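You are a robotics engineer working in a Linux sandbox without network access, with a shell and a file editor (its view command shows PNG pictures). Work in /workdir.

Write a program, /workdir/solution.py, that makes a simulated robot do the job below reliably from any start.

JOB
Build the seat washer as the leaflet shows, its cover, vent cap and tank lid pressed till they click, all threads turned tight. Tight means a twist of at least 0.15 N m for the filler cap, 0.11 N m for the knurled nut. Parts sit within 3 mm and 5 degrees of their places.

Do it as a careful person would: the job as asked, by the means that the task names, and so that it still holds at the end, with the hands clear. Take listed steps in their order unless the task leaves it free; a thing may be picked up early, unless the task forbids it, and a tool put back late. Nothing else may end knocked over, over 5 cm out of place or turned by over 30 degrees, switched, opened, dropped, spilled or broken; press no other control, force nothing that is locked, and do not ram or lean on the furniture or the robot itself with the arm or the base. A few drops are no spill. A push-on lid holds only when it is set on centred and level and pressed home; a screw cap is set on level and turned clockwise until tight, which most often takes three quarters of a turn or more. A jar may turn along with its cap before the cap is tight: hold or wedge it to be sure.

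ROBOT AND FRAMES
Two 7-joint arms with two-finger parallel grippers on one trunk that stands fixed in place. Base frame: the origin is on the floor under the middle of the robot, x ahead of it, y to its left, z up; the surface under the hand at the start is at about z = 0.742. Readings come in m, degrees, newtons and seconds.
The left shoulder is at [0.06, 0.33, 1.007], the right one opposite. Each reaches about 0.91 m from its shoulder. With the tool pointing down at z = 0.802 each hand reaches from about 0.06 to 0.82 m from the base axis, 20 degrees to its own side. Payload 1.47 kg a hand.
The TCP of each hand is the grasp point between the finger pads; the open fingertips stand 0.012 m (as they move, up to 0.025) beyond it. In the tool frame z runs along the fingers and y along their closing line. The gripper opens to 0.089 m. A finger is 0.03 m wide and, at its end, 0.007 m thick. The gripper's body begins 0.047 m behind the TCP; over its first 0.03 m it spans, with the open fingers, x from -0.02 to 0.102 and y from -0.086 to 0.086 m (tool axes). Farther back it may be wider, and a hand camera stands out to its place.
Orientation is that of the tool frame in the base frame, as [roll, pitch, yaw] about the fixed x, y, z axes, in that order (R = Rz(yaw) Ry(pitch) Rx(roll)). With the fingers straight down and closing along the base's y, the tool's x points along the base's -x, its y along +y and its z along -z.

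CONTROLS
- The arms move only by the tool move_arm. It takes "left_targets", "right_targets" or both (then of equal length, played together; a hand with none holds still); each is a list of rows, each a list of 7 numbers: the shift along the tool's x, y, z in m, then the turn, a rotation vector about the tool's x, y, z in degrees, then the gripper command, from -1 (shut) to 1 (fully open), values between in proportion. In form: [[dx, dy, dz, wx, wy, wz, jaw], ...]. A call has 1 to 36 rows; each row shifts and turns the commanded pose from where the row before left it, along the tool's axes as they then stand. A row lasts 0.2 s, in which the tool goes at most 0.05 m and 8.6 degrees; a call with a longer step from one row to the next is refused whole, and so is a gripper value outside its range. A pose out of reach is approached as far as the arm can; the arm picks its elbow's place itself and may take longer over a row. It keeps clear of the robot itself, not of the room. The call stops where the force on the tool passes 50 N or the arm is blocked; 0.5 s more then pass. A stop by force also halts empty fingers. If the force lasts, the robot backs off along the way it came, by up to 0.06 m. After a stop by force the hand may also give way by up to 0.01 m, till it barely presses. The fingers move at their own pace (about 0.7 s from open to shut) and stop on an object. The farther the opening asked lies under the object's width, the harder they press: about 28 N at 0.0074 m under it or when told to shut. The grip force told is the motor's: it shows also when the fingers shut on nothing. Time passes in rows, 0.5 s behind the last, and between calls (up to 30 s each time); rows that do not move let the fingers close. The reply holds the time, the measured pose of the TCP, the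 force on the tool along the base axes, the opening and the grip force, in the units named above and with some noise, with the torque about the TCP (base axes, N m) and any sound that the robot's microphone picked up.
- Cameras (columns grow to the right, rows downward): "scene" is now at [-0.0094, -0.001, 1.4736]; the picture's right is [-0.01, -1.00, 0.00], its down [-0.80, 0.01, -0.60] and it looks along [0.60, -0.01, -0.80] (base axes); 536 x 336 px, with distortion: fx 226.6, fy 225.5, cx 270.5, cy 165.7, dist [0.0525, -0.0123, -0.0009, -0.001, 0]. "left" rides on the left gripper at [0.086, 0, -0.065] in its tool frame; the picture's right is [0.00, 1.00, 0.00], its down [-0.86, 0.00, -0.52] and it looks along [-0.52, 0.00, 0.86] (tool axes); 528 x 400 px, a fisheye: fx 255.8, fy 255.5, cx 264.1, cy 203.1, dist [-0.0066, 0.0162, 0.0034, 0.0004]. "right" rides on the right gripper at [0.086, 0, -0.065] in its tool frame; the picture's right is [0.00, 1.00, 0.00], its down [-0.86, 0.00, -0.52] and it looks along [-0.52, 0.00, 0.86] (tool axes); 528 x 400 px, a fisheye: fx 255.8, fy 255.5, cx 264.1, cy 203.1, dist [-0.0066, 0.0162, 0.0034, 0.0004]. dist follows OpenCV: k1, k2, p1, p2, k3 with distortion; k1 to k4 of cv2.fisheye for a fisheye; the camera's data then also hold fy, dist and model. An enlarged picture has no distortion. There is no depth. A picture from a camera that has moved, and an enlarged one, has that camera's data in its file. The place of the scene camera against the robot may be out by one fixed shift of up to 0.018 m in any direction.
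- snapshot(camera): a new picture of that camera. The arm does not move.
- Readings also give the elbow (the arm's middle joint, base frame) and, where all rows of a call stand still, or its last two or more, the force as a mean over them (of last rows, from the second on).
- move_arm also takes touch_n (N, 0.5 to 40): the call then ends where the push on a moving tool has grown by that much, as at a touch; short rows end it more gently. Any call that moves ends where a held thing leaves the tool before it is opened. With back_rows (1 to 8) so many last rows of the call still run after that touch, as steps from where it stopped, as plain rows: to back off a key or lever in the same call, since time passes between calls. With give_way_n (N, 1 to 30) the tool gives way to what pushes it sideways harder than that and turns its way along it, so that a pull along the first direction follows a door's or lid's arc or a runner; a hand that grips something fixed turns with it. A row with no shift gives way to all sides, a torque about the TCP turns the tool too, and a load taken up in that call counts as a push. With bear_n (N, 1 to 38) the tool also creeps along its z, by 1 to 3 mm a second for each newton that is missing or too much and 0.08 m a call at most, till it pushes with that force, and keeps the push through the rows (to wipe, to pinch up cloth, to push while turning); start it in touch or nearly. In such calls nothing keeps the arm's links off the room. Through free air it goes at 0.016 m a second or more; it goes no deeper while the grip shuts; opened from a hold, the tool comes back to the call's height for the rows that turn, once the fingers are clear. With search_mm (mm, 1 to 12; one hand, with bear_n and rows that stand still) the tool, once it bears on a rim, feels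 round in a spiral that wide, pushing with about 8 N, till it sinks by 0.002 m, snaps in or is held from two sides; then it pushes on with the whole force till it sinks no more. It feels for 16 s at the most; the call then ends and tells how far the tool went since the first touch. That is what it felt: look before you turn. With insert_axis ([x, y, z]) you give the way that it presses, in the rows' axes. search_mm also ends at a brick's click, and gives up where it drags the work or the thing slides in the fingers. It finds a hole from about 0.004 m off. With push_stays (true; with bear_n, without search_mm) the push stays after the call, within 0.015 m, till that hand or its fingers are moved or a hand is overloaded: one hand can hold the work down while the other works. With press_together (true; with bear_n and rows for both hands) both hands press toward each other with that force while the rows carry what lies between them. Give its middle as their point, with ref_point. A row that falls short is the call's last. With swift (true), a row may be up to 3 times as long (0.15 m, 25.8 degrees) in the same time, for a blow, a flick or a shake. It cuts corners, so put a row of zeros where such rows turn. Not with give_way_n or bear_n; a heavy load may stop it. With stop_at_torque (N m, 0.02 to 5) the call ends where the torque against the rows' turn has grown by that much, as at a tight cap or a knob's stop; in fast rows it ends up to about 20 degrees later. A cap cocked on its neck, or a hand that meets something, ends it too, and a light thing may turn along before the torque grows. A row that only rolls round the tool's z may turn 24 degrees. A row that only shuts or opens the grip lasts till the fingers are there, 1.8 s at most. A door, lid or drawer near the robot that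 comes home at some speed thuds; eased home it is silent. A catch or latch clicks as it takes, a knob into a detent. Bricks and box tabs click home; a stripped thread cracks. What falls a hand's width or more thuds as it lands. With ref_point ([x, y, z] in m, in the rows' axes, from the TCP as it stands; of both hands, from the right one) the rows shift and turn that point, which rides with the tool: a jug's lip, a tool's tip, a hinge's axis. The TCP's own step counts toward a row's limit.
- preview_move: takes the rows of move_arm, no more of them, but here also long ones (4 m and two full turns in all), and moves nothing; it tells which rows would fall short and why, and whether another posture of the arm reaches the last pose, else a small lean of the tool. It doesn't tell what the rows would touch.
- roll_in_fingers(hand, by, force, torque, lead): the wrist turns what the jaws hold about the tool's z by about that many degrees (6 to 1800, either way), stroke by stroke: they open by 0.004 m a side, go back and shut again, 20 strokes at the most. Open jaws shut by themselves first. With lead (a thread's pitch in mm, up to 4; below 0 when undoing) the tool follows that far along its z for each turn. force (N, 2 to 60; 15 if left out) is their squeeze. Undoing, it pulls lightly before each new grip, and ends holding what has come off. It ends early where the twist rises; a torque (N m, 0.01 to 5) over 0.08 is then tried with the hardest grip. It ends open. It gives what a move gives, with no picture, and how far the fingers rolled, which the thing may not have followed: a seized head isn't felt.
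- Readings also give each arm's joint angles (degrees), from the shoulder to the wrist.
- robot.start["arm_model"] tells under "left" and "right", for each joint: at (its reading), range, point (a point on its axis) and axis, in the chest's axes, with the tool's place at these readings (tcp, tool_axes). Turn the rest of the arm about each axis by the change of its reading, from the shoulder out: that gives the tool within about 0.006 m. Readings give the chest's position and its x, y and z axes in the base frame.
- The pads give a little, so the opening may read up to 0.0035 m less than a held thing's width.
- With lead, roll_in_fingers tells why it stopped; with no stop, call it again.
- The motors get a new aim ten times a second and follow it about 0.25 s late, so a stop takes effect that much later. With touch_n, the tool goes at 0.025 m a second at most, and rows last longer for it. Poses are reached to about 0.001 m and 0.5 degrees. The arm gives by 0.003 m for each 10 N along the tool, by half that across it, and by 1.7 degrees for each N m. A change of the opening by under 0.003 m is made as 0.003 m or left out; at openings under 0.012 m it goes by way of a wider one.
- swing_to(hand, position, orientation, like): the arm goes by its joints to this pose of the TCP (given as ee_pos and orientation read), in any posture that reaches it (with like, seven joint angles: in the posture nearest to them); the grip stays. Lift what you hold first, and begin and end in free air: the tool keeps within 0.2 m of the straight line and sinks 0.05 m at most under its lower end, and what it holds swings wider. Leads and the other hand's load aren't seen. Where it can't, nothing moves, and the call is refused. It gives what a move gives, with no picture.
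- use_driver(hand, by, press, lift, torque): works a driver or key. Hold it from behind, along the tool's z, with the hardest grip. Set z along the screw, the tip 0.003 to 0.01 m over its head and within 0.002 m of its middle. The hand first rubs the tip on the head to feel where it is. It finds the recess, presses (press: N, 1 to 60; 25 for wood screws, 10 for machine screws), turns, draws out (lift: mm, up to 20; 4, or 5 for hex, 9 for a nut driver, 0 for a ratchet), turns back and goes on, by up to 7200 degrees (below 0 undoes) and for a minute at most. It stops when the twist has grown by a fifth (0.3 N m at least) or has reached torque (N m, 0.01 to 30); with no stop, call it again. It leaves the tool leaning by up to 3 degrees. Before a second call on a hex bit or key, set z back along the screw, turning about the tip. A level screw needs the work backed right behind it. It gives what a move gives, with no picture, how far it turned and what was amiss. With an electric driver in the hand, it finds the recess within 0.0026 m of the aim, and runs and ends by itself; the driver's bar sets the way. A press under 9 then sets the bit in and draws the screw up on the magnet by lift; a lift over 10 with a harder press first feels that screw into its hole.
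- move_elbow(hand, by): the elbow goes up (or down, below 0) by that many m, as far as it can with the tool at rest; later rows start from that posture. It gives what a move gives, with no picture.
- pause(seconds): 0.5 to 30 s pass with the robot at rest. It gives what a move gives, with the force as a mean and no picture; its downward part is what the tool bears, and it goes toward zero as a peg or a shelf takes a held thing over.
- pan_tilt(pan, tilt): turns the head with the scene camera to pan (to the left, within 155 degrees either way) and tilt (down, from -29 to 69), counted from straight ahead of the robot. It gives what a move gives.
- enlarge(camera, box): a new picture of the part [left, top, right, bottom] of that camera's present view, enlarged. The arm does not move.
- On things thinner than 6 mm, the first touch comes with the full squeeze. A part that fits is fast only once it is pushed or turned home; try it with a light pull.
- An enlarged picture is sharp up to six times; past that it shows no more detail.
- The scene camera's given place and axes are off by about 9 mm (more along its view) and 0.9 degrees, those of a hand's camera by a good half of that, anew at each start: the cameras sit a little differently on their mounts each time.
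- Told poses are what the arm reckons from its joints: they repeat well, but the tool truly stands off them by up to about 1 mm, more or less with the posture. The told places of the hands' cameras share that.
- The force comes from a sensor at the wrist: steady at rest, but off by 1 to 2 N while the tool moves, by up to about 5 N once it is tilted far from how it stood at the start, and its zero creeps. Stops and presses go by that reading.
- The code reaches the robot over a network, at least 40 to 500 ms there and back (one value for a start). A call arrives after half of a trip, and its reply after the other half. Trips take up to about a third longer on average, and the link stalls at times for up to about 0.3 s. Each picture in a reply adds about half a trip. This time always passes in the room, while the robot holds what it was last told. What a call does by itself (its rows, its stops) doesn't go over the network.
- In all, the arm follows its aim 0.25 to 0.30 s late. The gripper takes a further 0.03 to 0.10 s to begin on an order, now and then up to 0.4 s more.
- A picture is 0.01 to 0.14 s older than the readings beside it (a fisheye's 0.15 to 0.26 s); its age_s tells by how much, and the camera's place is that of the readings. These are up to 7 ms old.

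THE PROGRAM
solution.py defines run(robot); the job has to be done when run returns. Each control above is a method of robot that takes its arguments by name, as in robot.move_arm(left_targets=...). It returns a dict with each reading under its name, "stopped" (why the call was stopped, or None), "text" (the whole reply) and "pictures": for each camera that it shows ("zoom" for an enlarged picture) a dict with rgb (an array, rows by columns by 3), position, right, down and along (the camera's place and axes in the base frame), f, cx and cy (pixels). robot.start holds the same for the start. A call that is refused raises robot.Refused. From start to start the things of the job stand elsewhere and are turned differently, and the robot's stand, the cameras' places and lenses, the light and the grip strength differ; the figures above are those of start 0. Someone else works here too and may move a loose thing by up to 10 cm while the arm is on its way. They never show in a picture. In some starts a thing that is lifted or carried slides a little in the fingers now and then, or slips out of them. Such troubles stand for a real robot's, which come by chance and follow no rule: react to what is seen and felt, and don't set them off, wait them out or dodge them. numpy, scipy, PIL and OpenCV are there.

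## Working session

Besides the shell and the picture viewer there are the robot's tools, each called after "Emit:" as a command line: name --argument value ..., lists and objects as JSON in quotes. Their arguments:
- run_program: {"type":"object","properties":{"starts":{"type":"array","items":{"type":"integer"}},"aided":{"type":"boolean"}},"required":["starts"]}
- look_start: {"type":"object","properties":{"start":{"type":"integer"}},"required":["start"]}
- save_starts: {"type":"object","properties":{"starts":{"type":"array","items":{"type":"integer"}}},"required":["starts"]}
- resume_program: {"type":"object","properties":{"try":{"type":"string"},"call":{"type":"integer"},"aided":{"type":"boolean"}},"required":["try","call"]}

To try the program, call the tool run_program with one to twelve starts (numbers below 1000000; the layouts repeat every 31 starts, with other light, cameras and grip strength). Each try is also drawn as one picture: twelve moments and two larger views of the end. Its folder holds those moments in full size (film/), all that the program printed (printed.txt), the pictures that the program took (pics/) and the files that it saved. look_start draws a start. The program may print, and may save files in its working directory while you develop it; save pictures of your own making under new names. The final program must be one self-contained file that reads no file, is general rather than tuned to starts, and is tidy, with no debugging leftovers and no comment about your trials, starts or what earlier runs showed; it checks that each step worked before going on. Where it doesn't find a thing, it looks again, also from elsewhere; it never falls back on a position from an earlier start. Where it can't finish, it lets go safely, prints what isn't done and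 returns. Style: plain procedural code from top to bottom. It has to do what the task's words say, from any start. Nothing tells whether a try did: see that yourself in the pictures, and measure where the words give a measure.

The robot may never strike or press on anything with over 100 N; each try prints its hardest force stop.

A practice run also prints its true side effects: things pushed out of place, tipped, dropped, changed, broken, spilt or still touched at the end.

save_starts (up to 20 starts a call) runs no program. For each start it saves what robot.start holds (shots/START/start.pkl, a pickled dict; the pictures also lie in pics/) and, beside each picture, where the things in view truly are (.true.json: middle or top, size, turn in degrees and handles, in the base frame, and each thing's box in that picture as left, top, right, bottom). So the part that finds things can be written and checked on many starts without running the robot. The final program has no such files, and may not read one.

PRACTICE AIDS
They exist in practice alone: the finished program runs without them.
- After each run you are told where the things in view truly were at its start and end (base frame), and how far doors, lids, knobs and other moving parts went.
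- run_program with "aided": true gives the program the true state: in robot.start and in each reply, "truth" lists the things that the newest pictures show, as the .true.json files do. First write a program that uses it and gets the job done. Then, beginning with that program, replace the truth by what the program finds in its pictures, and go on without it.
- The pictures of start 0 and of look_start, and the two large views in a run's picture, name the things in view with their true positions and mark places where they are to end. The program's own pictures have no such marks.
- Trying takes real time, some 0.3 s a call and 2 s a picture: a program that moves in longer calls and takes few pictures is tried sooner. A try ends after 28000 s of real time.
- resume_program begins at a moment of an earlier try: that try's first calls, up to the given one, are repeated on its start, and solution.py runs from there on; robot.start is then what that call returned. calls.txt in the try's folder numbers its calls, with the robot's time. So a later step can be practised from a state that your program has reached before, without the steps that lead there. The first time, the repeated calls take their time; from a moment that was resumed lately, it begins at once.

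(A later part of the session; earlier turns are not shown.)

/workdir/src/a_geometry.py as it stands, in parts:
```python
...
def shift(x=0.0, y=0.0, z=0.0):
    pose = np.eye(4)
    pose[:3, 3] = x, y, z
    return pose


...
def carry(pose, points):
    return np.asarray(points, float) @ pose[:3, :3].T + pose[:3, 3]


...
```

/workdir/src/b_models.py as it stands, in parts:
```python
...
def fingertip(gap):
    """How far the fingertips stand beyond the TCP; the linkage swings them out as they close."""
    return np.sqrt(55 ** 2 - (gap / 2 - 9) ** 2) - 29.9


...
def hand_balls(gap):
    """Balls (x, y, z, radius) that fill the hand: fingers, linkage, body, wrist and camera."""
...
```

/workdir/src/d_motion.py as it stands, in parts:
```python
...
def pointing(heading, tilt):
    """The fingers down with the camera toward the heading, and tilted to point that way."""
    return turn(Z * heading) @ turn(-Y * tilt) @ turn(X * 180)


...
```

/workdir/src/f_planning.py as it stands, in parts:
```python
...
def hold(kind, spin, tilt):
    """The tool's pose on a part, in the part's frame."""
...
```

```bash
cd /workdir; cat build.py dev.py xlib.py x1.py dv.py mont.py
```

```text
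"""build.py [exp.py|-] [run_dir tag]   (no arguments: the final program)"""
import glob,sys,base64,pickle
src='\n\n'.join(open(f).read().rstrip('\n')+'\n' for f in sorted(glob.glob('/workdir/src/[a-z]_*.py')))
if len(sys.argv)>1:
    st=None
    if len(sys.argv)>3:
        raw=open(f'/workdir/runs/{sys.argv[2]}/state_{sys.argv[3]}.pkl','rb').read();st=base64.b64encode(raw).decode();print('resume at call',pickle.loads(raw)['calls'])
    src+='\nRESUME=%r\n'%st+open('/workdir/dev.py').read()+open('/workdir/xlib.py').read()
    if sys.argv[1]!='-': src+=open(sys.argv[1]).read()
compile(src,'solution.py','exec');open('/workdir/solution.py','w').write(src);print(src.count('\n'),'lines')

# ================================================================ development hooks
import pickle, time, base64, traceback, os
np.set_printoptions(precision=2, suppress=True, linewidth=170)
DEV = {"calls": 0, "pics": 0, "truth": {}, "items": {}}
LOG = open("log.txt", "w")
def note(*a):
    print(*a, file=LOG, flush=True)
def pstr(T): return '%s tilt %.1f yaw %.1f' % (T[:3, 3].round(2), angle_between(T[:3, 2], Z), bearing(T[:3, 0]))
def dstr(a, b):
    d = inverse(a) @ b
    return 'd%s r%s' % ((b - a)[:3, 3].round(2), turn_of(b @ inverse(a)).round(2))
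_call = call
def call(control, **k):
    DEV["calls"] += 1
    try:
        r = _call(control, **k)
    except Exception as e:
        note('#%d' % DEV["calls"], control, 'REFUSED', e); raise
    if r.get("truth"): DEV["truth"] = r["truth"]
    if "clock" in r:
        h = k.get("hand") or ("left" if "left_targets" in k else "right" if "right_targets" in k else DEV.get("hand", "left"))
        DEV["hand"] = h
        opts = {a: (np.round(b, 2).tolist() if isinstance(b, list) else b) for a, b in k.items() if a not in ("hand", "position", "orientation", "like") and not a.endswith("_targets")}
        extra = {a: b for a, b in r.items() if a not in DEV["keys"] and "joints allow" not in a and "mean force" not in a}
        note('#%d' % DEV["calls"], '%.0fs' % r["clock"], control[:5], h[0].upper(), len(k.get(h + "_targets", "")), opts or '', (np.array(r[h + "_ee_pos"]) * 1000).round(1).tolist(),
             'F', r[h + "_contact_force"], 'Tz', r[h + "_wrist_torque"][2], 'g %.1f' % (r[h + "_finger_gap"] * 1000), r[h + "_grasp_force"],
             ('J%s' % np.round(r[h + "_joint angles"]).astype(int).tolist()) if len(k.get(h + "_targets", "123456789")) > 8 and control != "pause" else '', (r["stopped"] or '').replace("the force on the tool changed by as much as was asked","TOUCH").split("; the commanded")[0], extra or '')
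    return r
_enlarged = enlarged
def enlarged(hand, box):
    p = _enlarged(hand, box); DEV["pics"] += 1; p["id"] = DEV["calls"]; p["hand"] = hand
    ok, png = cv2.imencode('.png', p["rgb"])
    pickle.dump(dict({k: v for k, v in p.items() if k not in ("tone", "fields", "noise", "rgb")}, png=png, things=pickle.loads(pickle.dumps(things)), truth=DEV["truth"],
                     now={k: v for k, v in now.items() if k not in ("robot", "reply")}), open("p%04d.pkl" % p["id"], "wb"))
    note('#%d' % DEV["calls"], 'picture', hand)
    return p
def _mark(picture, name):
    if "id" in picture:
        with open("p%04d.pkl" % picture["id"], "ab") as f: pickle.dump((name, things[name]["pose"]), f)
_sight = sight
def sight(picture, name, *a, **k):
    before = things[name]["pose"]; s = _sight(picture, name, *a, **k)
    note('   sight', name, s if not isinstance(s, float) else round(s, 2), dstr(before, things[name]["pose"]), pstr(things[name]["pose"])); _mark(picture, name)
    return s
_sight_held = sight_held
def sight_held(picture, name, in_hand, *a, **k):
    s = _sight_held(picture, name, in_hand, *a, **k); d = inverse(picture["tool"]) @ things[name]["pose"]
    note('   held', name, s if not isinstance(s, float) else round(s, 2), dstr(in_hand, d)); _mark(picture, name)
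    return s
def checkpoint(tag, **extra):
    note('=== checkpoint', tag, 'call', DEV["calls"])
    pickle.dump(dict(now={k: v for k, v in now.items() if k not in ("robot", "reply")}, things=things, calls=DEV["calls"], extra=extra), open("state_%s.pkl" % tag.replace(' ', '_'), "wb"))
def dev_begin(robot):
    DEV["keys"] = set(robot.start) | {"truth", "taken"}
    DEV["keys"] = {k for k in DEV["keys"] if k.startswith(("left_", "right_", "chest", "head")) or k in ("stopped", "text", "clock", "pictures", "arm_model", "truth")}
    if RESUME:
        s = pickle.loads(base64.b64decode(RESUME)); now.update(s["now"]); things.update(s["things"]); DEV["calls"] = s["calls"]
        now.update(robot=robot, reply=robot.start)
        return s["extra"]
TRUE = {"washer base": "base", "clean tank": "clean", "strainer": "strainer", "waste tank": "waste", "float": "float", "motor boot": "boot", "motor": "motor", "impeller": "impeller",
        "foam filter": "foam", "brush nozzle": "nozzle", "filler cap": "cap", "tank lid": "lid", "knurled nut": "nut", "motor cover": "cover", "tank seal": "seal"}
def from_truth(robot):
    for t in robot.start["truth"]:
        k=TRUE[t["name"]];n=k
        if k=="seal": n="second seal" if "first seal" in things else "first seal"
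        things[n]={"kind":k,"pose":shift(t["centre"][0]*1000,t["centre"][1]*1000,742)@turn(Z*t["yaw"]),"fitted":False}
    things["vent"]={"kind":"vent","pose":shift(383,-344,742),"fitted":False}
    P=np.array([t["pose"][:2,3] for t in things.values()]);now["area"]=(P.min(0)-30,P.max(0)+30)
def fetch(step):
    name=step[0]
    cost,hand,chosen,goal=plan(name,place_of(step),step[3]);note('plan',name,cost,hand,pstr(things[name]["pose"]@chosen),pstr(goal@inverse(inverse(chosen))))
    take_turn(hand)
    swing(hand,at_height(hand,things[name]["pose"]@chosen,HIGH))
    in_hand=pick(name,hand,chosen)
    convey(name,hand,in_hand,goal@shift(z=step[3]+8))
    in_hand,seat=line_up(step,hand,in_hand,step[3]+2)
    return hand,in_hand,seat
def from_truth(robot):
    for t in robot.start["truth"]:
        k=TRUE[t["name"]];n=k
        if k=="seal": n="second seal" if "first seal" in things else "first seal"
        things[n]={"kind":k,"pose":shift(t["centre"][0]*1000,t["centre"][1]*1000,742)@turn(Z*t["yaw"]),"fitted":False}
    things["vent"]={"kind":"vent","pose":shift(383,-344,742),"fitted":False}
    P=np.array([t["pose"][:2,3] for t in things.values()]);now["area"]=(P.min(0)-30,P.max(0)+30)
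def fetch(step):
    name=step[0]
    cost,hand,chosen,goal=plan(name,place_of(step),step[3]);note('plan',name,cost,hand,pstr(things[name]["pose"]@chosen),pstr(goal@inverse(inverse(chosen))))
    take_turn(hand)
    swing(hand,at_height(hand,things[name]["pose"]@chosen,HIGH))
    in_hand=pick(name,hand,chosen)
    convey(name,hand,in_hand,goal@shift(z=step[3]+8))
    in_hand,seat=line_up(step,hand,in_hand,step[3]+2)
    return hand,in_hand,seat
def run(robot):
    if dev_begin(robot) is None:
        now.update(robot=robot,reply=robot.start,mount={},asked={h:FULLY_OPEN for h in SIDE},floor=742)
        for h in SIDE:
            calibrate(h);note('mount',h,dstr(CAMERA_MOUNT,now["mount"][h]))
        from_truth(robot);checkpoint('begin')
    for step in STEPS[:6]:
        name=step[0]
        hand,in_hand,seat=fetch(step)
        checkpoint(name+' over',hand=hand,in_hand=in_hand,seat=seat)
        move(hand,seat@shift(z=-3)@inverse(in_hand),step=2,touch_n=4);note('proud',proud(hand,in_hand,seat),dstr(seat,tool(hand)@in_hand))
        r=press(hand,-seat[:3,2],step[4],8);note('proud',proud(hand,in_hand,seat),dstr(seat,tool(hand)@in_hand))
        things[name].update(pose=seat,fitted=True)
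        checkpoint(name+' in',hand=hand,in_hand=in_hand,seat=seat)
        if name=='nut': break
        let_go(name,hand)
        sight(look(hand,middle_of(name),240),name,1.4,(1,1,2,2,2,1))
        checkpoint(name+' done')
import glob,pickle,sys,time
for f in sorted(glob.glob('/workdir/src/[a-y]_*.py')): exec(compile(open(f).read(),f,'exec'))
from mont import mont
np.set_printoptions(precision=2,suppress=True,linewidth=170)
def oldpic(p,mount=None):
    T=np.eye(4);T[:3,3]=p['tool'][0]*1000;T[:3,:3]=p['tool'][1]
    return develop(dict(rgb=p['rgb'],f=p['f'],centre=np.array([p['cx'],p['cy']]),tool=T,camera=T@(CAMERA_MOUNT if mount is None else mount),gap=p.get('gap',.0888)*1000))
def oldmount(c):
    return CAMERA_MOUNT@shift(*c[:3]*1000)@turn(np.degrees(c[3:]))
def overlay(pic,items,sc=1,gamma=False):
    im=pic['rgb']
    if gamma: im=(np.sqrt(im/255.)*255).astype(np.uint8)
    im=cv2.resize(im,None,fx=sc,fy=sc,interpolation=cv2.INTER_CUBIC)
    for model,pose,others in items:
        for p in pixels(pic,carry(pose,outline(pic,model,pose,others)[:,:3])):
            cv2.circle(im,(int(((p[0]+.5)*sc-.5)*16),int(((p[1]+.5)*sc-.5)*16)),14,(255,0,255),-1,cv2.LINE_AA,4)
    return im
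def pstr(T): return '%s tilt %.1f yaw %.1f'%(T[:3,3].round(2),angle_between(T[:3,2],Z),bearing(T[:3,0]))
def fitparams(make,g,pics,poses,slack=(5,5,1.0,.3,.3,10),prior=0.3):
    """fit named dimensions of a model (edges only) over pictures"""
    from scipy.optimize import least_squares
    K=list(g);x0=np.array([g[k] for k in K],float);x=x0.copy();P0=list(poses);poses=list(poses);n=len(pics)
    for w in(2,1.5,1.0,.7,.5,.5):
        m=make(dict(zip(K,x)));M=[]
        for i,p in enumerate(pics):
            eye=p['camera'][:3,3];E=m['edges'];W=carry(poses[i],E[:,:3])
            ok=in_frame(p,pixels(p,W))&unhidden(W,eye,m,poses[i],-.35)&unhidden(W,eye,hand_shape(p['gap']),p['tool'],-.1)
            at,nr=edge_normals(p,poses[i],E);d,s=nearest_edges(p,at,nr,max(1.5,w*pixels_per_mm(p,poses[i][:3,3])));M.append((at+nr*d[:,None],nr,ok&(s>2)))
        def mk(i,d): return shift(*d[:3])@turn(d[3:],P0[i][:3,3])@P0[i]
        def res(v):
            E=make(dict(zip(K,v)))['edges'];D=v[len(K):].reshape(n,6)
            return np.concatenate([((pixels(p,carry(mk(i,D[i]),E[:,:3]))-M[i][0])*M[i][1]).sum(1)*M[i][2] for i,p in enumerate(pics)]+[(v[:len(K)]-x0)*prior,(D/slack).ravel()*2])
        D=np.zeros(n*6) if w==2 else v[len(K):]
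        v=least_squares(res,np.r_[x,D],loss='soft_l1',f_scale=.6,max_nfev=12).x;x=v[:len(K)];poses=[mk(i,v[len(K):].reshape(n,6)[i]) for i in range(n)]
    return dict(zip(K,x.round(2).tolist())),poses
def loadpic(run,i):
    f=open('/workdir/runs/%s/p%04d.pkl'%(run,i),'rb');p=pickle.load(f);p['rgb']=cv2.imdecode(p['png'],1);p['marks']=[]
    while True:
        try: p['marks'].append(pickle.load(f))
        except EOFError: break
    return develop(p)
def restore(p):
    things.clear();things.update(pickle.loads(pickle.dumps(p['things'])));now.update(p['now'])
def showpics(run,ids,out='v.png',cols=3,sc=1,dots=True,gamma=True):
    ims=[]
    for i in ids:
        p=loadpic(run,i);restore(p)
        for n,T in p['marks']: things[n]['pose']=T
        ims.append(overlay(p,[(*body(n),bodies(n)) for n in dict(p['marks'])] if dots else [],1,gamma)[::-1,::-1])
    mont(ims,out,cols,sc)
import sys
from PIL import Image
def mont(files,out,cols=2,scale=1.0):
    ims=[Image.open(f).convert('RGB') if isinstance(f,str) else Image.fromarray(f) for f in files]
    if scale!=1: ims=[i.resize((int(i.width*scale),int(i.height*scale)),Image.LANCZOS) for i in ims]
    w=max(i.width for i in ims);h=max(i.height for i in ims)
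    rows=(len(ims)+cols-1)//cols
    M=Image.new('RGB',(w*cols,h*rows))
    for k,i in enumerate(ims): M.paste(i,((k%cols)*w,(k//cols)*h))
    M.save(out)
if __name__=='__main__':
    mont(sys.argv[4:],sys.argv[1],int(sys.argv[2]),float(sys.argv[3]))
```

```bash
cd /workdir; cat x2.py; ls runs; ls runs/019_start0 | head -30; tail -40 runs/019_start0/log.txt; ls start0/pics shots/0/pics; tail -30 runs/021_start0/log.txt
```

```text
def tr(r=None):
    r=now['reply'];r2=call('snapshot',camera='right');d={t['name']:t for t in DEV['truth']}
    note('    TRUE rel',wrap(d['knurled nut']['yaw']-d['motor']['yaw']),'motor',d['motor']['yaw'],'tilt',d['motor']['tilt'],d['knurled nut']['centre'],'tool',r['right_ee_pos'][2],r['right_wrist_torque'],r['right_contact_force'],r['right_finger_gap'])
def run(robot):
    e=dev_begin(robot);hand,in_hand,seat=e['hand'],e['in_hand'],e['seat'];name='nut'
    holds=strokes_for(name,hand,seat);mid=len(holds)//2
    for F,lat,n in((20,0,0),(30,0,0),(22,0,1),(30,0,1),(26,1,1),(36,0,1)):
        take_hold(name,hand,seat@shift(z=2.5)@holds[mid-5]);note('TRUE ----',F,lat,n);tr()
        for k in range(3):
            call('move_arm',**{hand+'_targets':[row(hand,turn(Z*7.5))]*3},bear_n=6);tr()
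            if opening(hand)<20.8: break
        if n==0:
            for k in range(2):
                press(hand,-Z,F,5);tr()
        else:
            call('move_arm',**{hand+'_targets':[row(hand,shift(y=lat))]*3+[row(hand,turn(Z*6))]*6},bear_n=F);note('TRUE twist',twist(hand,seat).round(3));tr()
    grip(hand,32);tr()
002_start1
003_start0
004_start0
005_start0
006_start0
007_start0
008_start0
009_start0
009_start1
009_start10
009_start2
010_start0
011_start0
012_start0
013_start0
014_start0
015_start0
016_start0
017_start0
018_start0
019_start0
020_start0
021_start0
calls.txt
film
film.png
log.txt
pics
printed.txt
solution.py
    TRUE moved [  5.6 -10.3   0.3] [([0.586, -0.073, 0.766], 0), ([0.591, -0.082, 0.848], 9)]
#180 508s move_ R 3  [589.4, -80.5, 869.5] F [1.8, 1.3, 5.1] Tz 0.02 g 20.7 27.9   
#181 510s move_ R 3  [589.2, -80.0, 869.3] F [0.7, 0.0, 0.4] Tz 0.01 g 29.7 0.1   
    TRUE rel -94.0 motor 178.0 imp -28.0 z 0.846 0.811 tool -29.8 [-0.01, 0.1, 0.01] [0.7, 0.0, 0.4]
#183 513s move_ R 10  [584.7, -74.4, 865.2] F [0.6, -0.3, 0.8] Tz 0.0 g 29.7 0.2 J[18, 28, 9, 97, -6, 56, 0]  
#184 514s move_ R 3  [586.1, -72.2, 870.3] F [0.8, -0.3, 0.3] Tz 0.0 g 29.7 0.0   
#185 517s move_ R 5  [586.2, -72.4, 870.3] F [0.8, -0.3, 0.7] Tz 0.01 g 21.6 27.9   
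    TRUE --- 10 3.5 -1
    TRUE rel -93.0 motor 179.0 imp -27.0 z 0.846 0.811 tool 29.9 [0.01, 0.09, 0.01] [0.8, -0.3, 0.7]
#187 519s move_ R 7 {'bear_n': 10, 'insert_axis': [0, -1, 0], 'push_stays': True} [585.2, -68.2, 870.6] F [4.2, -6.6, 5.8] Tz -0.01 g 21.6 28.2   {'right_still pressing with': 10}
    TRUE rel -94.0 motor -179.0 imp -25.0 z 0.847 0.812 tool 29.4 [-0.35, -0.13, -0.01] [4.2, -6.6, 5.8]
#189 521s move_ R 4 {'bear_n': 10, 'insert_axis': [0, -1, 0], 'push_stays': True} [582.9, -64.0, 871.2] F [3.8, -6.9, 7.4] Tz 0.15 g 21.3 28.0   {'right_still pressing with': 10}
    TRUE rel -94.0 motor 173.0 imp -33.0 z 0.848 0.814 tool 9.6 [-0.37, -0.04, 0.15] [3.8, -6.9, 7.4]
#191 523s move_ R 4 {'bear_n': 10, 'insert_axis': [0, -1, 0], 'push_stays': True} [582.2, -62.5, 871.5] F [2.0, -9.1, 8.1] Tz 0.19 g 22.1 28.0   {'right_still pressing with': 10}
    TRUE rel -95.0 motor 160.0 imp -46.0 z 0.848 0.814 tool -10.2 [-0.45, 0.09, 0.19] [2.0, -9.1, 8.1]
#193 525s move_ R 4 {'bear_n': 10, 'insert_axis': [0, -1, 0], 'push_stays': True} [582.3, -60.0, 871.4] F [1.5, -9.8, 8.6] Tz 0.1 g 22.7 27.4   {'right_still pressing with': 10}
    TRUE rel -96.0 motor 156.0 imp -50.0 z 0.848 0.814 tool -30.4 [-0.46, 0.18, 0.1] [1.5, -9.8, 8.6]
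    TRUE moved [-3.9 12.4  1.1] [([0.586, -0.073, 0.766], 0), ([0.582, -0.06, 0.848], 11)]
#195 527s move_ R 3  [584.6, -63.3, 870.8] F [0.1, -1.5, 7.7] Tz 0.0 g 22.7 28.2   
#196 528s move_ R 3  [585.5, -71.9, 868.4] F [1.4, 0.1, 4.8] Tz 0.0 g 22.1 27.9   
#197 530s move_ R 3  [585.4, -71.9, 868.6] F [0.5, -0.2, 0.5] Tz 0.0 g 30.0 0.1   
    TRUE rel -96.0 motor 158.0 imp -48.0 z 0.846 0.811 tool -30.5 [0.03, 0.08, 0.0] [0.5, -0.2, 0.5]
#199 533s move_ R 10  [587.0, -75.1, 865.3] F [0.6, 0.2, 0.3] Tz 0.0 g 30.0 0.0 J[18, 28, 9, 96, -6, 57, -1]  
#200 535s move_ R 3  [586.4, -73.8, 869.8] F [0.6, -0.1, 0.3] Tz 0.0 g 30.0 0.1   
#201 537s move_ R 5  [586.5, -74.0, 869.8] F [0.6, -0.3, 0.5] Tz 0.01 g 21.6 28.5   
    TRUE --- 12 3.5 1
    TRUE rel -95.0 motor 158.0 imp -48.0 z 0.846 0.811 tool 30.0 [0.02, 0.07, 0.01] [0.6, -0.3, 0.5]
#203 539s move_ R 7 {'bear_n': 12, 'insert_axis': [0, 1, 0], 'push_stays': True} [592.9, -81.1, 870.7] F [-3.1, 6.9, 5.8] Tz 0.04 g 21.6 27.8   {'right_still pressing with': 12}
    TRUE rel -96.0 motor 153.0 imp -53.0 z 0.848 0.813 tool 30.6 [0.44, 0.18, 0.04] [-3.1, 6.9, 5.8]
#205 541s move_ R 4 {'bear_n': 12, 'insert_axis': [0, 1, 0], 'push_stays': True} [594.6, -84.9, 871.2] F [-6.4, 8.5, 7.7] Tz 0.19 g 22.4 27.9   {'right_still pressing with': 12}
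    TRUE rel -96.0 motor 137.0 imp -69.0 z 0.848 0.814 tool 11.1 [0.34, 0.25, 0.19] [-6.4, 8.5, 7.7]
#207 543s move_ R 4 {'bear_n': 12, 'insert_axis': [0, 1, 0], 'push_stays': True} [595.4, -86.8, 871.2] F [-3.5, 11.1, 6.0] Tz 0.05 g 22.7 27.9   {'right_still pressing with': 12}
    TRUE rel -97.0 motor 135.0 imp -72.0 z 0.848 0.814 tool -8.9 [0.49, 0.2, 0.05] [-3.5, 11.1, 6.0]
#209 545s move_ R 4 {'bear_n': 12, 'insert_axis': [0, 1, 0], 'push_stays': True} [596.3, -91.0, 870.9] F [-1.4, 10.6, 5.8] Tz -0.02 g 21.3 28.4   {'right_still pressing with': 12}
    TRUE rel -97.0 motor 135.0 imp -72.0 z 0.848 0.814 tool -29.0 [0.42, -0.01, -0.02] [-1.4, 10.6, 5.8]
    TRUE moved [  9.8 -17.    1.1] [([0.586, -0.073, 0.766], 0), ([0.59, -0.087, 0.848], 12)]
#211 547s move_ R 3  [588.5, -84.0, 870.2] F [2.5, 2.1, 6.1] Tz -0.02 g 21.3 28.1   
#212 548s move_ R 3  [587.1, -76.7, 869.0] F [2.3, -1.0, 5.6] Tz 0.0 g 20.4 28.0   
#213 550s move_ R 3  [587.2, -76.7, 869.2] F [0.8, -0.1, 0.3] Tz 0.0 g 29.7 0.0   
    TRUE rel -96.0 motor 135.0 imp -71.0 z 0.846 0.811 tool -29.4 [0.02, 0.11, 0.0] [0.8, -0.1, 0.3]
shots/0/pics:
000_left.json
000_left.png
000_left.true.json
000_right.json
000_right.png
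000_right.true.json
000_scene.json
000_scene.png
000_scene.true.json

start0/pics:
000_left.json
000_left.png
000_right.json
000_right.png
000_scene.json
000_scene.png
#205 354s move_ R 3  [586.1, -74.7, 871.6] F [0.6, 0.1, 0.2] Tz 0.0 g 31.1 0.1   
#206 355s move_ R 3  [586.1, -74.6, 871.5] F [0.5, 0.3, 0.1] Tz 0.0 g 22.1 27.7   
TRUE ---- 22 0 1
    TRUE rel -77.0 motor -23.0 tilt 0 [0.585, -0.074, 0.846] tool 0.8715 [-0.05, 0.08, 0.0] [0.5, 0.3, 0.1] 0.0221
#208 357s move_ R 3 {'bear_n': 6} [586.9, -74.0, 870.5] F [0.0, -0.1, 5.3] Tz 0.01 g 22.1 27.8   
    TRUE rel -77.0 motor -45.0 tilt 0 [0.586, -0.073, 0.846] tool 0.8705 [0.06, 0.1, 0.01] [0.0, -0.1, 5.3] 0.0221
#210 359s move_ R 3 {'bear_n': 6} [587.3, -74.1, 870.3] F [-0.1, 0.1, 6.0] Tz 0.06 g 22.1 27.7   
    TRUE rel -78.0 motor -66.0 tilt 0 [0.587, -0.073, 0.845] tool 0.8703 [0.0, 0.12, 0.06] [-0.1, 0.1, 6.0] 0.0221
#212 360s move_ R 3 {'bear_n': 6} [587.1, -74.0, 869.5] F [0.8, 0.1, 5.0] Tz 0.06 g 20.4 28.2   
    TRUE rel -77.0 motor -73.0 tilt 0 [0.587, -0.073, 0.845] tool 0.8695 [0.03, 0.07, 0.06] [0.8, 0.1, 5.0] 0.0204
#214 364s move_ R 9 {'bear_n': 22} [588.7, -73.4, 864.1] F [-5.6, -3.3, 22.2] Tz 0.12 g 21.3 28.1 J[33, 28, -8, 96, 5, 55, 50]  
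TRUE twist 0.115
    TRUE rel -85.0 motor -93.0 tilt 0 [0.587, -0.072, 0.845] tool 0.8641 [-0.24, 0.56, 0.12] [-5.6, -3.3, 22.2] 0.0213
#216 366s move_ R 3  [588.6, -73.3, 864.8] F [0.7, 0.0, 0.8] Tz 0.01 g 31.9 0.1   
#217 369s move_ R 8 {'swift': True} [585.7, -70.0, 864.3] F [0.2, 4.5, 11.5] Tz -0.03 g 31.9 1.4   
#218 370s move_ R 3  [584.4, -78.0, 864.3] F [0.4, 0.9, 4.3] Tz 0.01 g 31.9 0.1   
#219 371s move_ R 3  [585.5, -75.2, 867.5] F [0.6, -0.2, 0.4] Tz 0.0 g 31.6 0.0   
#220 373s move_ R 3  [586.2, -74.6, 871.5] F [0.4, -0.1, 0.0] Tz 0.0 g 31.6 0.0   
#221 374s move_ R 3  [586.2, -74.6, 871.5] F [0.6, 0.0, 0.2] Tz 0.0 g 21.6 28.1   
TRUE ---- 30 0 1
    TRUE rel -86.0 motor -56.0 tilt 0 [0.585, -0.074, 0.846] tool 0.8715 [0.01, 0.08, 0.0] [0.6, 0.0, 0.2] 0.0216
#223 376s move_ R 3 {'bear_n': 6} [586.8, -73.5, 870.1] F [0.6, 0.2, 4.8] Tz -0.02 g 20.7 27.6   
    TRUE rel -86.0 motor -66.0 tilt 0 [0.586, -0.073, 0.846] tool 0.8701 [0.03, 0.03, -0.02] [0.6, 0.2, 4.8] 0.0207
#225 379s move_ R 9 {'bear_n': 30} [588.7, -72.0, 864.1] F [-7.2, -3.0, 29.5] Tz 0.21 g 20.7 28.0 J[25, 28, 1, 97, 0, 54, 8]  
TRUE twist 0.217
    TRUE rel -85.0 motor -97.0 tilt 1 [0.587, -0.072, 0.845] tool 0.8641 [-0.32, 0.44, 0.21] [-7.2, -3.0, 29.5] 0.0207
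#227 382s move_ R 3  [588.8, -72.4, 864.8] F [0.3, -0.4, 2.2] Tz 0.0 g 31.6 0.2   
#228 384s move_ R 5 {'swift': True} [586.2, -71.6, 863.2] F [-0.3, 1.7, 19.1] Tz -0.02 g 32.8 2.8   
#229 385s move_ R 3  [585.7, -74.8, 864.6] F [2.8, 3.3, 8.5] Tz 0.02 g 32.5 1.4   
#230 387s move_ R 3  [583.9, -77.5, 864.6] F [0.6, 0.0, 1.8] Tz 0.0 g 31.6 0.2  stopped in row 3 (right hand): the held thing left the tool {'stopped in row 3 (right hand)': 'the held thing left the tool; the commanded pose is now the measured one'}
```

View /workdir/start0/pics/000_scene.png

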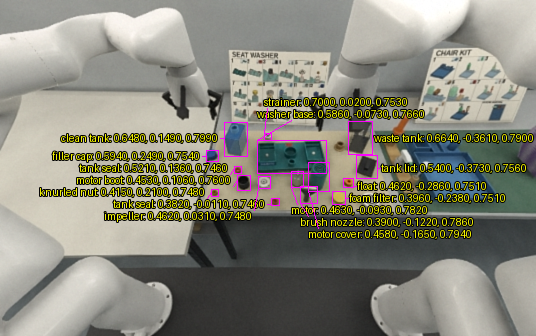

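```bash
cd /workdir; for r in 014 015 016 017 018 019 020; do echo == $r; grep -h "TRUE" runs/${r}_start0/log.txt | grep -v moved | cut -c1-150 | head -34; done
```

```text
== 014
== 015
== 016
== 017
    TRUE rel -75.0 motor 10.0 imp 165.0 z 0.846 0.811 tool 60.3 [0.02, 0.11, 0.0] [0.7, -0.2, 0.4]
    TRUE rel -75.0 motor 11.0 imp 165.0 z 0.845 0.81 tool 50.3 [-0.04, 0.15, 0.0] [-0.3, -0.9, 6.1]
    TRUE rel -77.0 motor 5.0 imp 159.0 z 0.845 0.81 tool 40.5 [0.07, 0.17, 0.02] [-0.3, -0.3, 6.2]
    TRUE rel -80.0 motor -1.0 imp 153.0 z 0.845 0.81 tool 30.4 [0.16, 0.17, 0.06] [-1.9, -1.1, 13.7]
    TRUE rel -84.0 motor -7.0 imp 147.0 z 0.845 0.81 tool 20.7 [0.0, 0.11, 0.09] [-2.6, -1.0, 14.0]
    TRUE rel -87.0 motor -12.0 imp 142.0 z 0.845 0.81 tool 10.6 [0.06, 0.38, 0.11] [-5.3, -1.0, 20.6]
    TRUE rel -87.0 motor -22.0 imp 132.0 z 0.845 0.81 tool 0.9 [0.02, 0.36, 0.14] [-5.5, -1.4, 21.1]
    TRUE rel -87.0 motor -32.0 imp 123.0 z 0.845 0.81 tool -9.0 [-0.13, 0.69, 0.23] [-10.5, -4.1, 34.3]
    TRUE rel -87.0 motor -41.0 imp 113.0 z 0.844 0.81 tool -18.8 [0.01, 0.81, 0.21] [-10.8, -4.2, 35.8]
    TRUE rel -88.0 motor -51.0 imp 103.0 z 0.845 0.81 tool -29.4 [-0.06, 0.77, 0.19] [-9.9, -5.4, 35.0]
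    TRUE rel -87.0 motor -48.0 imp 106.0 z 0.844 0.81 tool -25.8 [-0.13, 0.63, -0.05] [-9.9, -3.7, 34.4]
    TRUE rel -87.0 motor -45.0 imp 109.0 z 0.844 0.809 tool -22.1 [-0.18, 0.7, -0.08] [-9.9, -3.6, 34.4]
    TRUE rel -88.0 motor -41.0 imp 113.0 z 0.844 0.809 tool -18.3 [-0.23, 0.77, -0.11] [-10.7, -4.9, 35.0]
    TRUE rel -88.0 motor -37.0 imp 117.0 z 0.844 0.809 tool -14.0 [-0.2, 0.73, -0.16] [-10.6, -4.2, 34.1]
    TRUE rel -87.0 motor -34.0 imp 120.0 z 0.844 0.809 tool -10.2 [-0.17, 0.78, -0.17] [-10.4, -4.5, 34.3]
    TRUE rel -88.0 motor -25.0 imp 129.0 z 0.844 0.81 tool -0.3 [-0.2, 0.81, -0.21] [-10.8, -5.1, 33.3]
    TRUE rel -88.0 motor -15.0 imp 139.0 z 0.845 0.81 tool 9.6 [-0.15, 0.84, -0.22] [-10.3, -5.7, 35.4]
    TRUE rel -87.0 motor -6.0 imp 148.0 z 0.845 0.81 tool 19.6 [-0.19, 0.77, -0.23] [-9.9, -5.3, 33.8]
    TRUE rel -87.0 motor -15.0 imp 140.0 z 0.844 0.809 tool 10.9 [0.01, 0.88, 0.15] [-9.8, -4.4, 34.4]
    TRUE rel -87.0 motor -25.0 imp 129.0 z 0.844 0.81 tool 0.8 [0.01, 0.88, 0.21] [-10.4, -3.6, 33.8]
    TRUE rel -87.0 motor -33.0 imp 121.0 z 0.844 0.81 tool -8.9 [-0.15, 0.72, 0.24] [-10.3, -3.0, 33.5]
    TRUE rel -87.0 motor -42.0 imp 112.0 z 0.844 0.81 tool -18.9 [-0.14, 0.84, 0.25] [-11.0, -3.7, 34.8]
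    TRUE rel -88.0 motor -51.0 imp 103.0 z 0.844 0.81 tool -29.1 [-0.12, 0.79, 0.22] [-10.6, -3.4, 33.6]
== 018
    TRUE --- 14 0
    TRUE rel -75.0 motor 10.0 imp 165.0 z 0.846 0.811 tool 20.2 [0.08, 0.1, 0.01] [0.7, -0.6, 0.5]
    TRUE rel -87.0 motor 2.0 imp 156.0 z 0.845 0.81 tool -19.7 [-0.04, 0.16, 0.1] [-2.6, -2.1, 12.7]
    TRUE sank 4.0 [[0.586, -0.073, 0.766], [0.587, -0.071, 0.845]]
    TRUE --- 24 0
    TRUE rel -87.0 motor 5.0 imp 159.0 z 0.846 0.811 tool 20.0 [0.01, 0.1, 0.01] [0.7, -0.3, 0.5]
    TRUE rel -88.0 motor -26.0 imp 128.0 z 0.845 0.81 tool -19.6 [-0.31, 0.5, 0.16] [-6.7, -5.1, 23.9]
    TRUE sank 7.6 [[0.586, -0.073, 0.766], [0.587, -0.072, 0.845]]
    TRUE --- 24 -2.5
    TRUE rel -88.0 motor -4.0 imp 150.0 z 0.846 0.811 tool 20.3 [0.05, 0.09, 0.0] [0.7, -0.4, 0.5]
    TRUE rel -88.0 motor -38.0 imp 116.0 z 0.845 0.81 tool -19.8 [-0.32, 0.4, 0.13] [-4.2, -4.4, 24.1]
    TRUE sank 8.5 [[0.586, -0.073, 0.766], [0.586, -0.072, 0.845]]
    TRUE --- 24 -4
    TRUE rel -88.0 motor -26.0 imp 128.0 z 0.846 0.811 tool 20.1 [0.05, 0.09, 0.0] [0.6, -0.3, 0.3]
    TRUE rel -88.0 motor -48.0 imp 106.0 z 0.845 0.81 tool -20.2 [-0.29, 0.42, 0.08] [-1.2, -4.7, 23.4]
    TRUE sank 7.8 [[0.586, -0.073, 0.766], [0.585, -0.072, 0.845]]
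    TRUE --- 14 -2.5
    TRUE rel -87.0 motor -30.0 imp 125.0 z 0.846 0.811 tool 19.9 [0.05, 0.11, 0.01] [0.8, -0.4, 0.5]
    TRUE rel -88.0 motor -44.0 imp 110.0 z 0.845 0.81 tool -19.9 [-0.13, 0.15, 0.07] [-0.6, -1.4, 13.5]
    TRUE sank 5.2 [[0.586, -0.073, 0.766], [0.586, -0.072, 0.845]]
    TRUE --- 14 2.5
    TRUE rel -88.0 motor -38.0 imp 116.0 z 0.846 0.811 tool 20.1 [-0.06, 0.03, 0.0] [0.4, 0.3, 0.8]
    TRUE rel -88.0 motor -45.0 imp 109.0 z 0.845 0.81 tool -19.6 [-0.14, 0.22, 0.06] [-1.1, -2.6, 11.0]
    TRUE sank 6.5 [[0.586, -0.073, 0.766], [0.587, -0.072, 0.845]]
    TRUE --- 6 3.5
    TRUE rel -88.0 motor -40.0 imp 114.0 z 0.846 0.811 tool 20.0 [0.0, 0.09, 0.0] [0.6, 0.0, 0.2]
    TRUE rel -88.0 motor -80.0 imp 74.0 z 0.846 0.811 tool -19.7 [-0.06, 0.22, 0.05] [-2.3, -1.4, 5.4]
    TRUE sank 0.5 [[0.586, -0.073, 0.766], [0.589, -0.072, 0.846]]
    TRUE --- 6 5
    TRUE rel -88.0 motor -80.0 imp 74.0 z 0.846 0.811 tool 20.0 [-0.02, 0.04, 0.0] [0.3, 0.1, 0.3]
    TRUE rel -88.0 motor -92.0 imp 62.0 z 0.846 0.811 tool -20.2 [-0.07, 0.1, -0.01] [-0.4, -1.9, 4.8]
    TRUE sank 1.3 [[0.586, -0.073, 0.766], [0.587, -0.071, 0.846]]
    TRUE --- 30 0
    TRUE rel -88.0 motor -93.0 imp 61.0 z 0.846 0.811 tool 20.0 [0.01, 0.1, 0.0] [0.7, 0.0, 0.6]
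== 019
    TRUE --- 4 2 1
    TRUE rel -75.0 motor 10.0 imp 165.0 z 0.846 0.811 tool 30.0 [0.07, 0.11, 0.0] [0.7, -0.7, 0.6]
    TRUE rel -75.0 motor 10.0 imp 165.0 z 0.846 0.811 tool 30.1 [0.18, 0.22, 0.02] [-1.8, 2.5, 3.7]
    TRUE rel -76.0 motor -9.0 imp 146.0 z 0.846 0.811 tool 10.1 [0.19, 0.13, 0.04] [-1.0, 2.5, 2.5]
    TRUE rel -77.0 motor -27.0 imp 127.0 z 0.847 0.812 tool -9.6 [0.31, 0.14, 0.06] [-1.0, 2.5, 2.7]
    TRUE rel -80.0 motor -44.0 imp 110.0 z 0.847 0.812 tool -29.7 [0.23, 0.11, 0.08] [-1.0, 3.0, 4.0]
    TRUE rel -81.0 motor -44.0 imp 110.0 z 0.846 0.811 tool -30.1 [0.02, 0.08, 0.0] [0.6, -0.1, 0.6]
    TRUE --- 6 2 1
    TRUE rel -80.0 motor -46.0 imp 108.0 z 0.846 0.811 tool 30.4 [0.01, 0.1, 0.01] [1.1, -0.8, 0.6]
    TRUE rel -80.0 motor -46.0 imp 108.0 z 0.847 0.812 tool 30.5 [0.31, 0.25, 0.03] [-2.7, 3.9, 3.9]
    TRUE rel -82.0 motor -64.0 imp 90.0 z 0.847 0.812 tool 10.9 [0.33, 0.23, 0.08] [-2.6, 4.6, 3.8]
    TRUE rel -84.0 motor -81.0 imp 73.0 z 0.847 0.813 tool -9.1 [0.31, 0.19, 0.11] [-2.4, 5.5, 4.2]
    TRUE rel -84.0 motor -101.0 imp 53.0 z 0.848 0.813 tool -29.2 [0.27, 0.12, 0.07] [-1.3, 4.7, 4.5]
    TRUE rel -84.0 motor -102.0 imp 53.0 z 0.846 0.811 tool -29.7 [0.03, 0.05, 0.01] [0.7, 0.2, 0.4]
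    TRUE --- 6 3.5 -1
    TRUE rel -85.0 motor -101.0 imp 53.0 z 0.846 0.811 tool 30.0 [0.05, 0.07, 0.0] [0.5, -0.4, 0.7]
    TRUE rel -85.0 motor -101.0 imp 53.0 z 0.846 0.811 tool 29.6 [-0.22, -0.04, 0.01] [2.2, -4.6, 4.7]
    TRUE rel -85.0 motor -108.0 imp 46.0 z 0.847 0.812 tool 9.7 [-0.29, -0.05, 0.1] [3.7, -5.5, 4.4]
    TRUE rel -85.0 motor -127.0 imp 27.0 z 0.847 0.812 tool -10.2 [-0.33, 0.08, 0.08] [2.2, -5.6, 5.8]
    TRUE rel -89.0 motor -142.0 imp 13.0 z 0.847 0.813 tool -30.2 [-0.32, 0.18, 0.11] [0.9, -5.8, 6.7]
    TRUE rel -89.0 motor -143.0 imp 11.0 z 0.846 0.811 tool -30.1 [0.02, 0.1, 0.0] [0.5, -0.3, 0.4]
    TRUE --- 8 3.5 1
    TRUE rel -89.0 motor -139.0 imp 15.0 z 0.846 0.811 tool 29.9 [0.03, 0.15, 0.0] [1.0, -0.3, 0.6]
    TRUE rel -90.0 motor -135.0 imp 19.0 z 0.847 0.812 tool 30.2 [0.27, 0.33, -0.02] [-4.2, 4.5, 6.0]
    TRUE rel -90.0 motor -145.0 imp 9.0 z 0.848 0.813 tool 10.9 [0.42, 0.24, 0.09] [-3.7, 6.1, 5.4]
    TRUE rel -91.0 motor -165.0 imp -11.0 z 0.848 0.813 tool -9.2 [0.38, 0.19, 0.15] [-2.2, 6.1, 4.8]
    TRUE rel -94.0 motor -180.0 imp -26.0 z 0.848 0.814 tool -29.2 [0.26, 0.08, 0.07] [-1.5, 6.9, 5.3]
    TRUE rel -94.0 motor 178.0 imp -28.0 z 0.846 0.811 tool -29.8 [-0.01, 0.1, 0.01] [0.7, 0.0, 0.4]
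    TRUE --- 10 3.5 -1
    TRUE rel -93.0 motor 179.0 imp -27.0 z 0.846 0.811 tool 29.9 [0.01, 0.09, 0.01] [0.8, -0.3, 0.7]
    TRUE rel -94.0 motor -179.0 imp -25.0 z 0.847 0.812 tool 29.4 [-0.35, -0.13, -0.01] [4.2, -6.6, 5.8]
    TRUE rel -94.0 motor 173.0 imp -33.0 z 0.848 0.814 tool 9.6 [-0.37, -0.04, 0.15] [3.8, -6.9, 7.4]
    TRUE rel -95.0 motor 160.0 imp -46.0 z 0.848 0.814 tool -10.2 [-0.45, 0.09, 0.19] [2.0, -9.1, 8.1]
    TRUE rel -96.0 motor 156.0 imp -50.0 z 0.848 0.814 tool -30.4 [-0.46, 0.18, 0.1] [1.5, -9.8, 8.6]
== 020
TRUE holds 29 [ 0.   -0.   29.07] tilt 180.0 yaw -107.3
    TRUE left 4.61984457512546
    TRUE rel 11.0 motor 83.0 tilt 1 [0.585, -0.072, 0.852] tool 0.8729 [0.03, 0.04, 0.01] [0.4, -0.6, 0.7] 0.0213
    TRUE left 3.842066797347682
    TRUE rel 104.0 motor 74.0 tilt 0 [0.585, -0.073, 0.851] tool 0.8719 [-0.01, 0.08, 0.0] [0.3, -0.1, 0.4] 0.0204
    TRUE left 3.0642890195699044
    TRUE rel -159.0 motor 66.0 tilt 0 [0.585, -0.074, 0.85] tool 0.8708 [0.05, 0.06, 0.0] [0.7, -0.4, 2.5] 0.0204
    TRUE left 2.2865112417921267
    TRUE rel -59.0 motor 48.0 tilt 0 [0.586, -0.073, 0.849] tool 0.8703 [-0.01, 0.11, 0.0] [0.9, -0.1, 0.7] 0.0213
    TRUE left 1.508733464014349
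    TRUE rel 40.0 motor 29.0 tilt 0 [0.586, -0.072, 0.848] tool 0.8693 [-0.03, 0.16, 0.01] [-0.9, -0.3, 0.4] 0.0221
    TRUE left 0.7309556862365713
    TRUE rel 142.0 motor 7.0 tilt 0 [0.586, -0.074, 0.848] tool 0.8689 [0.02, 0.08, 0.0] [0.7, 0.1, 0.1] 0.0216
    TRUE left -0.046822091541206534
    TRUE rel -132.0 motor -3.0 tilt 1 [0.585, -0.072, 0.847] tool 0.8683 [0.0, 0.1, 0.0] [0.5, 0.0, 0.4] 0.0204
    TRUE left -0.8245998693189843
    TRUE rel -32.0 motor -16.0 tilt 0 [0.586, -0.074, 0.846] tool 0.8676 [-0.04, 0.03, 0.0] [0.4, -0.2, 0.1] 0.0204
TRUE lean 4 4
    TRUE rel -33.0 motor -16.0 tilt 3 [0.585, -0.069, 0.847] tool 0.87 [0.07, 0.14, 0.01] [0.2, -1.1, 5.9] 0.0213
TRUE twist 0.019
    TRUE rel -58.0 motor -17.0 tilt 3 [0.585, -0.069, 0.846] tool 0.8693 [0.03, 0.2, 0.01] [-0.1, -1.6, 9.7] 0.0204
TRUE twist 0.053
    TRUE rel -74.0 motor -22.0 tilt 3 [0.585, -0.069, 0.846] tool 0.868 [-0.07, 0.1, 0.05] [-0.4, -3.3, 13.6] 0.0204
TRUE twist 0.099
    TRUE rel -88.0 motor -27.0 tilt 2 [0.585, -0.07, 0.845] tool 0.8678 [-0.09, 0.04, 0.1] [-0.4, -3.7, 16.0] 0.0204
    TRUE rel -88.0 motor -28.0 tilt 0 [0.585, -0.072, 0.845] tool 0.8664 [-0.13, 0.01, 0.01] [1.7, -1.5, 13.5] 0.0204
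TRUE lean 6 4
    TRUE rel -87.0 motor -1.0 tilt 5 [0.585, -0.067, 0.847] tool 0.8701 [-0.05, 0.16, -0.01] [-0.2, -2.1, 5.8] 0.0221
TRUE twist 0.054
    TRUE rel -87.0 motor -9.0 tilt 5 [0.584, -0.067, 0.846] tool 0.8684 [-0.03, 0.09, 0.05] [0.6, -2.6, 9.9] 0.0221
TRUE twist 0.066
    TRUE rel -88.0 motor -10.0 tilt 5 [0.583, -0.067, 0.846] tool 0.8659 [-0.08, 0.16, 0.05] [1.0, -2.9, 10.3] 0.0204
TRUE twist 0.108
    TRUE rel -94.0 motor -21.0 tilt 5 [0.582, -0.067, 0.847] tool 0.8659 [-0.13, 0.03, 0.1] [0.9, -3.4, 12.0] 0.0204
```

```bash
cd /workdir; cat > t3.py <<'E'
from dv import *
imp=shift(z=86);nut=shift(z=98)
def helper(tilt,edge,lap):
    # rim point (z=+6) lies 'edge' from the upper edge of the pad, 'lap' from tip
    s=np.sign(tilt)
    return imp@shift(z=6)@pointing(0 if tilt>0 else 180,tilt)@shift(x=-s*(15.5-edge),z=lap-fingertip(46.8))
def balls(T,g):
    b=hand_balls(g);return carry(T,b[:,:3]),b[:,3]
def gapb(A,B): return (np.linalg.norm(A[0][:,None]-B[0][None],axis=2)-A[1][:,None]-B[1][None]).min()
for tilt in (-50,-55,-60,-65,-70,75,80,85):
  for edge in (3,):
    H=balls(helper(tilt,edge,7),46.8);low=(H[0][:,2]-H[1]);k=np.argsort(low)[0]
    print('tilt',tilt,'edge',edge,'lowest',low[k].round(),H[0][k].round())
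    for nt in (0,8,16,-8,-16):
        out=[]
        for spin in range(0,181,10):
            T=nut@hold('nut',spin,nt)@shift(z=-1)
            out.append(min(gapb(H,balls(T,g)) for g in (21.6,29)))
        print('   nt',nt,np.round(out).astype(int))
E
python3 t3.py
```

```text
tilt -50 edge 3 lowest 50.0 [-129.    0.   69.]
   nt 0 [  2   2   4   5   5   3  -2  -6  -8  -7  -8  -6  -2   3   5  -4 -14 -20 -18]
   nt 8 [ -7  -6  -1   3  -3  -8 -10 -10  -8  -9  -7  -2   2   4   5   7   1  -5  -7]
   nt 16 [-13 -11  -4  -8 -14 -17 -15 -10 -11  -8  -2   2   2   4   5   6   7   3   2]
   nt -8 [  4   4   5   7   5   4   2  -2  -7  -9  -8 -10 -10  -8  -3 -11 -25 -34 -32]
   nt -16 [  6   6   7   6   5   4   2   2  -2  -8 -11 -10 -15 -17 -14 -13 -31 -46 -41]
tilt -55 edge 3 lowest 39.0 [-127.    0.   58.]
   nt 0 [  3   3   5   5   5   5   2  -3  -5  -4  -5  -3   2   5   5   5  -4  -9 -10]
   nt 8 [ 0  2  5  5  5  1 -5 -7 -5 -5 -3  2  3  5  5  7  5 -1 -3]
   nt 16 [-9 -7  0 -1 -6 -8 -9 -8 -7 -4  2  3  3  5  5  7  8  8  7]
   nt -8 [  5   5   7   7   5   5   3   2  -3  -5  -5  -7  -5   1   5  -3 -16 -24 -22]
   nt -16 [  7   8   8   7   5   5   3   3   2  -4  -7  -8  -9  -8  -6  -9 -26 -38 -35]
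tilt -60 edge 3 lowest 28.0 [-123.    0.   47.]
   nt 0 [ 4  4  6  6  6  6  4  2  0  1  0  2  4  6  6  6  3 -5 -8]
   nt 8 [ 4  4  6  6  8  5  0 -2  0  1  3  4  4  6  6  8  8  5  2]
   nt 16 [-2  0  6  6  3 -2 -5 -4 -1  2  6  4  4  6  6  8  9  9  9]
   nt -8 [  6   7   8   8   6   6   4   4   3   1   0  -2   0   5   8   5  -6 -13 -12]
   nt -16 [  9   9   9   8   6   6   4   4   6   2  -1  -4  -5  -2   3  -3 -18 -28 -26]
tilt -65 edge 3 lowest 17.0 [-119.    0.   36.]
   nt 0 [ 5  6  6  7  7  6  6  5  6  8  6  5  6  6  7  7  6  0 -3]
   nt 8 [5 6 6 7 8 9 7 5 6 7 6 5 6 6 7 8 9 8 7]
   nt 16 [ 5  6  6  7  8  4  1  2  6  9  6  5  6  6  7  8 10 11 10]
   nt -8 [ 7  8  9  8  7  6  6  5  6  7  6  5  7  9  8  7  4 -5 -9]
   nt -16 [ 10  11  10   8   7   6   6   5   6   9   6   2   1   4   8   5  -9 -17 -16]
tilt -70 edge 3 lowest 7.0 [-113.    0.   26.]
   nt 0 [ 6  7  7  7  7  7  7  6  7 10  7  6  7  7  7  7  7  6  4]
   nt 8 [ 6  7  7  7  9 10  9  9 10 10  7  6  7  7  7  9 10  9  9]
   nt 16 [ 6  7  7  7  9 10  8  9 12 10  7  6  7  7  7  9 10 11 12]
   nt -8 [ 9  9 10  9  7  7  7  6  7 10 10  9  9 10  9  7  7 -2 -6]
   nt -16 [ 12  11  10   9   7   7   7   6   7  10  12   9   8  10   9   7   1  -6 -10]
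tilt 75 edge 3 lowest 48.0 [-114.    0.   67.]
   nt 0 [ -2  -1   2   6   8   2  -3  -7  -8  -7  -8  -7  -3   2   8   8   0  -7 -10]
   nt 8 [-13 -11  -6   1  -4  -9 -12 -11  -8  -7  -4   1   7   7   8   6  -3 -10 -12]
   nt 16 [-19 -16  -8  -9 -15 -18 -16 -11  -8  -4   1   7   8   7   8   8   2  -3  -4]
   nt -8 [ 10  11  10   9   8   7   7   1  -4  -7  -8 -11 -12  -9  -4   2   7  -2  -7]
   nt -16 [ 13  11  10   9   8   7   8   7   1  -4  -8 -11 -16 -18 -15  -9  -4  -2  -9]
tilt 80 edge 3 lowest 38.0 [-112.    0.   57.]
   nt 0 [  7   8   8   8   8   8   5   0  -2   0  -2   0   5   8   8   8  -2 -11 -14]
   nt 8 [-5 -3  2  8  4  0 -3 -3 -2 -2  0  5  8  8  8  9  0 -7 -9]
   nt 16 [-15 -12  -5  -2  -7  -9  -8  -4  -4  -1   4   9   8   8   8   9   8   4   3]
   nt -8 [11 11 10  9  8  8  8  5  0 -2 -2 -3 -3  0  4  8  4 -5 -8]
   nt -16 [13 11  9  9  8  8  8  9  4 -1 -4 -4 -8 -9 -7 -2  5 -2 -9]
tilt 85 edge 3 lowest 29.0 [-108.    0.   48.]
   nt 0 [ 10   9   8   9   9   8   9   4   3   4   3   4   9   8   9   9  -1 -10 -14]
   nt 8 [ 4  6  8  9  9  8  3  1  2  3  5  9  9  8  9  9  6 -1 -3]
   nt 16 [-8 -5  2  6  2  0 -2 -1  1  4  9 10  9  8  9  9  9 11 11]
   nt -8 [ 12  11   9   9   9   8   9   9   5   3   2   1   3   8   9   9   1  -9 -13]
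   nt -16 [13 11  9  9  9  8  9 10  9  4  1 -1 -2  0  2  6  8 -2 -5]
```

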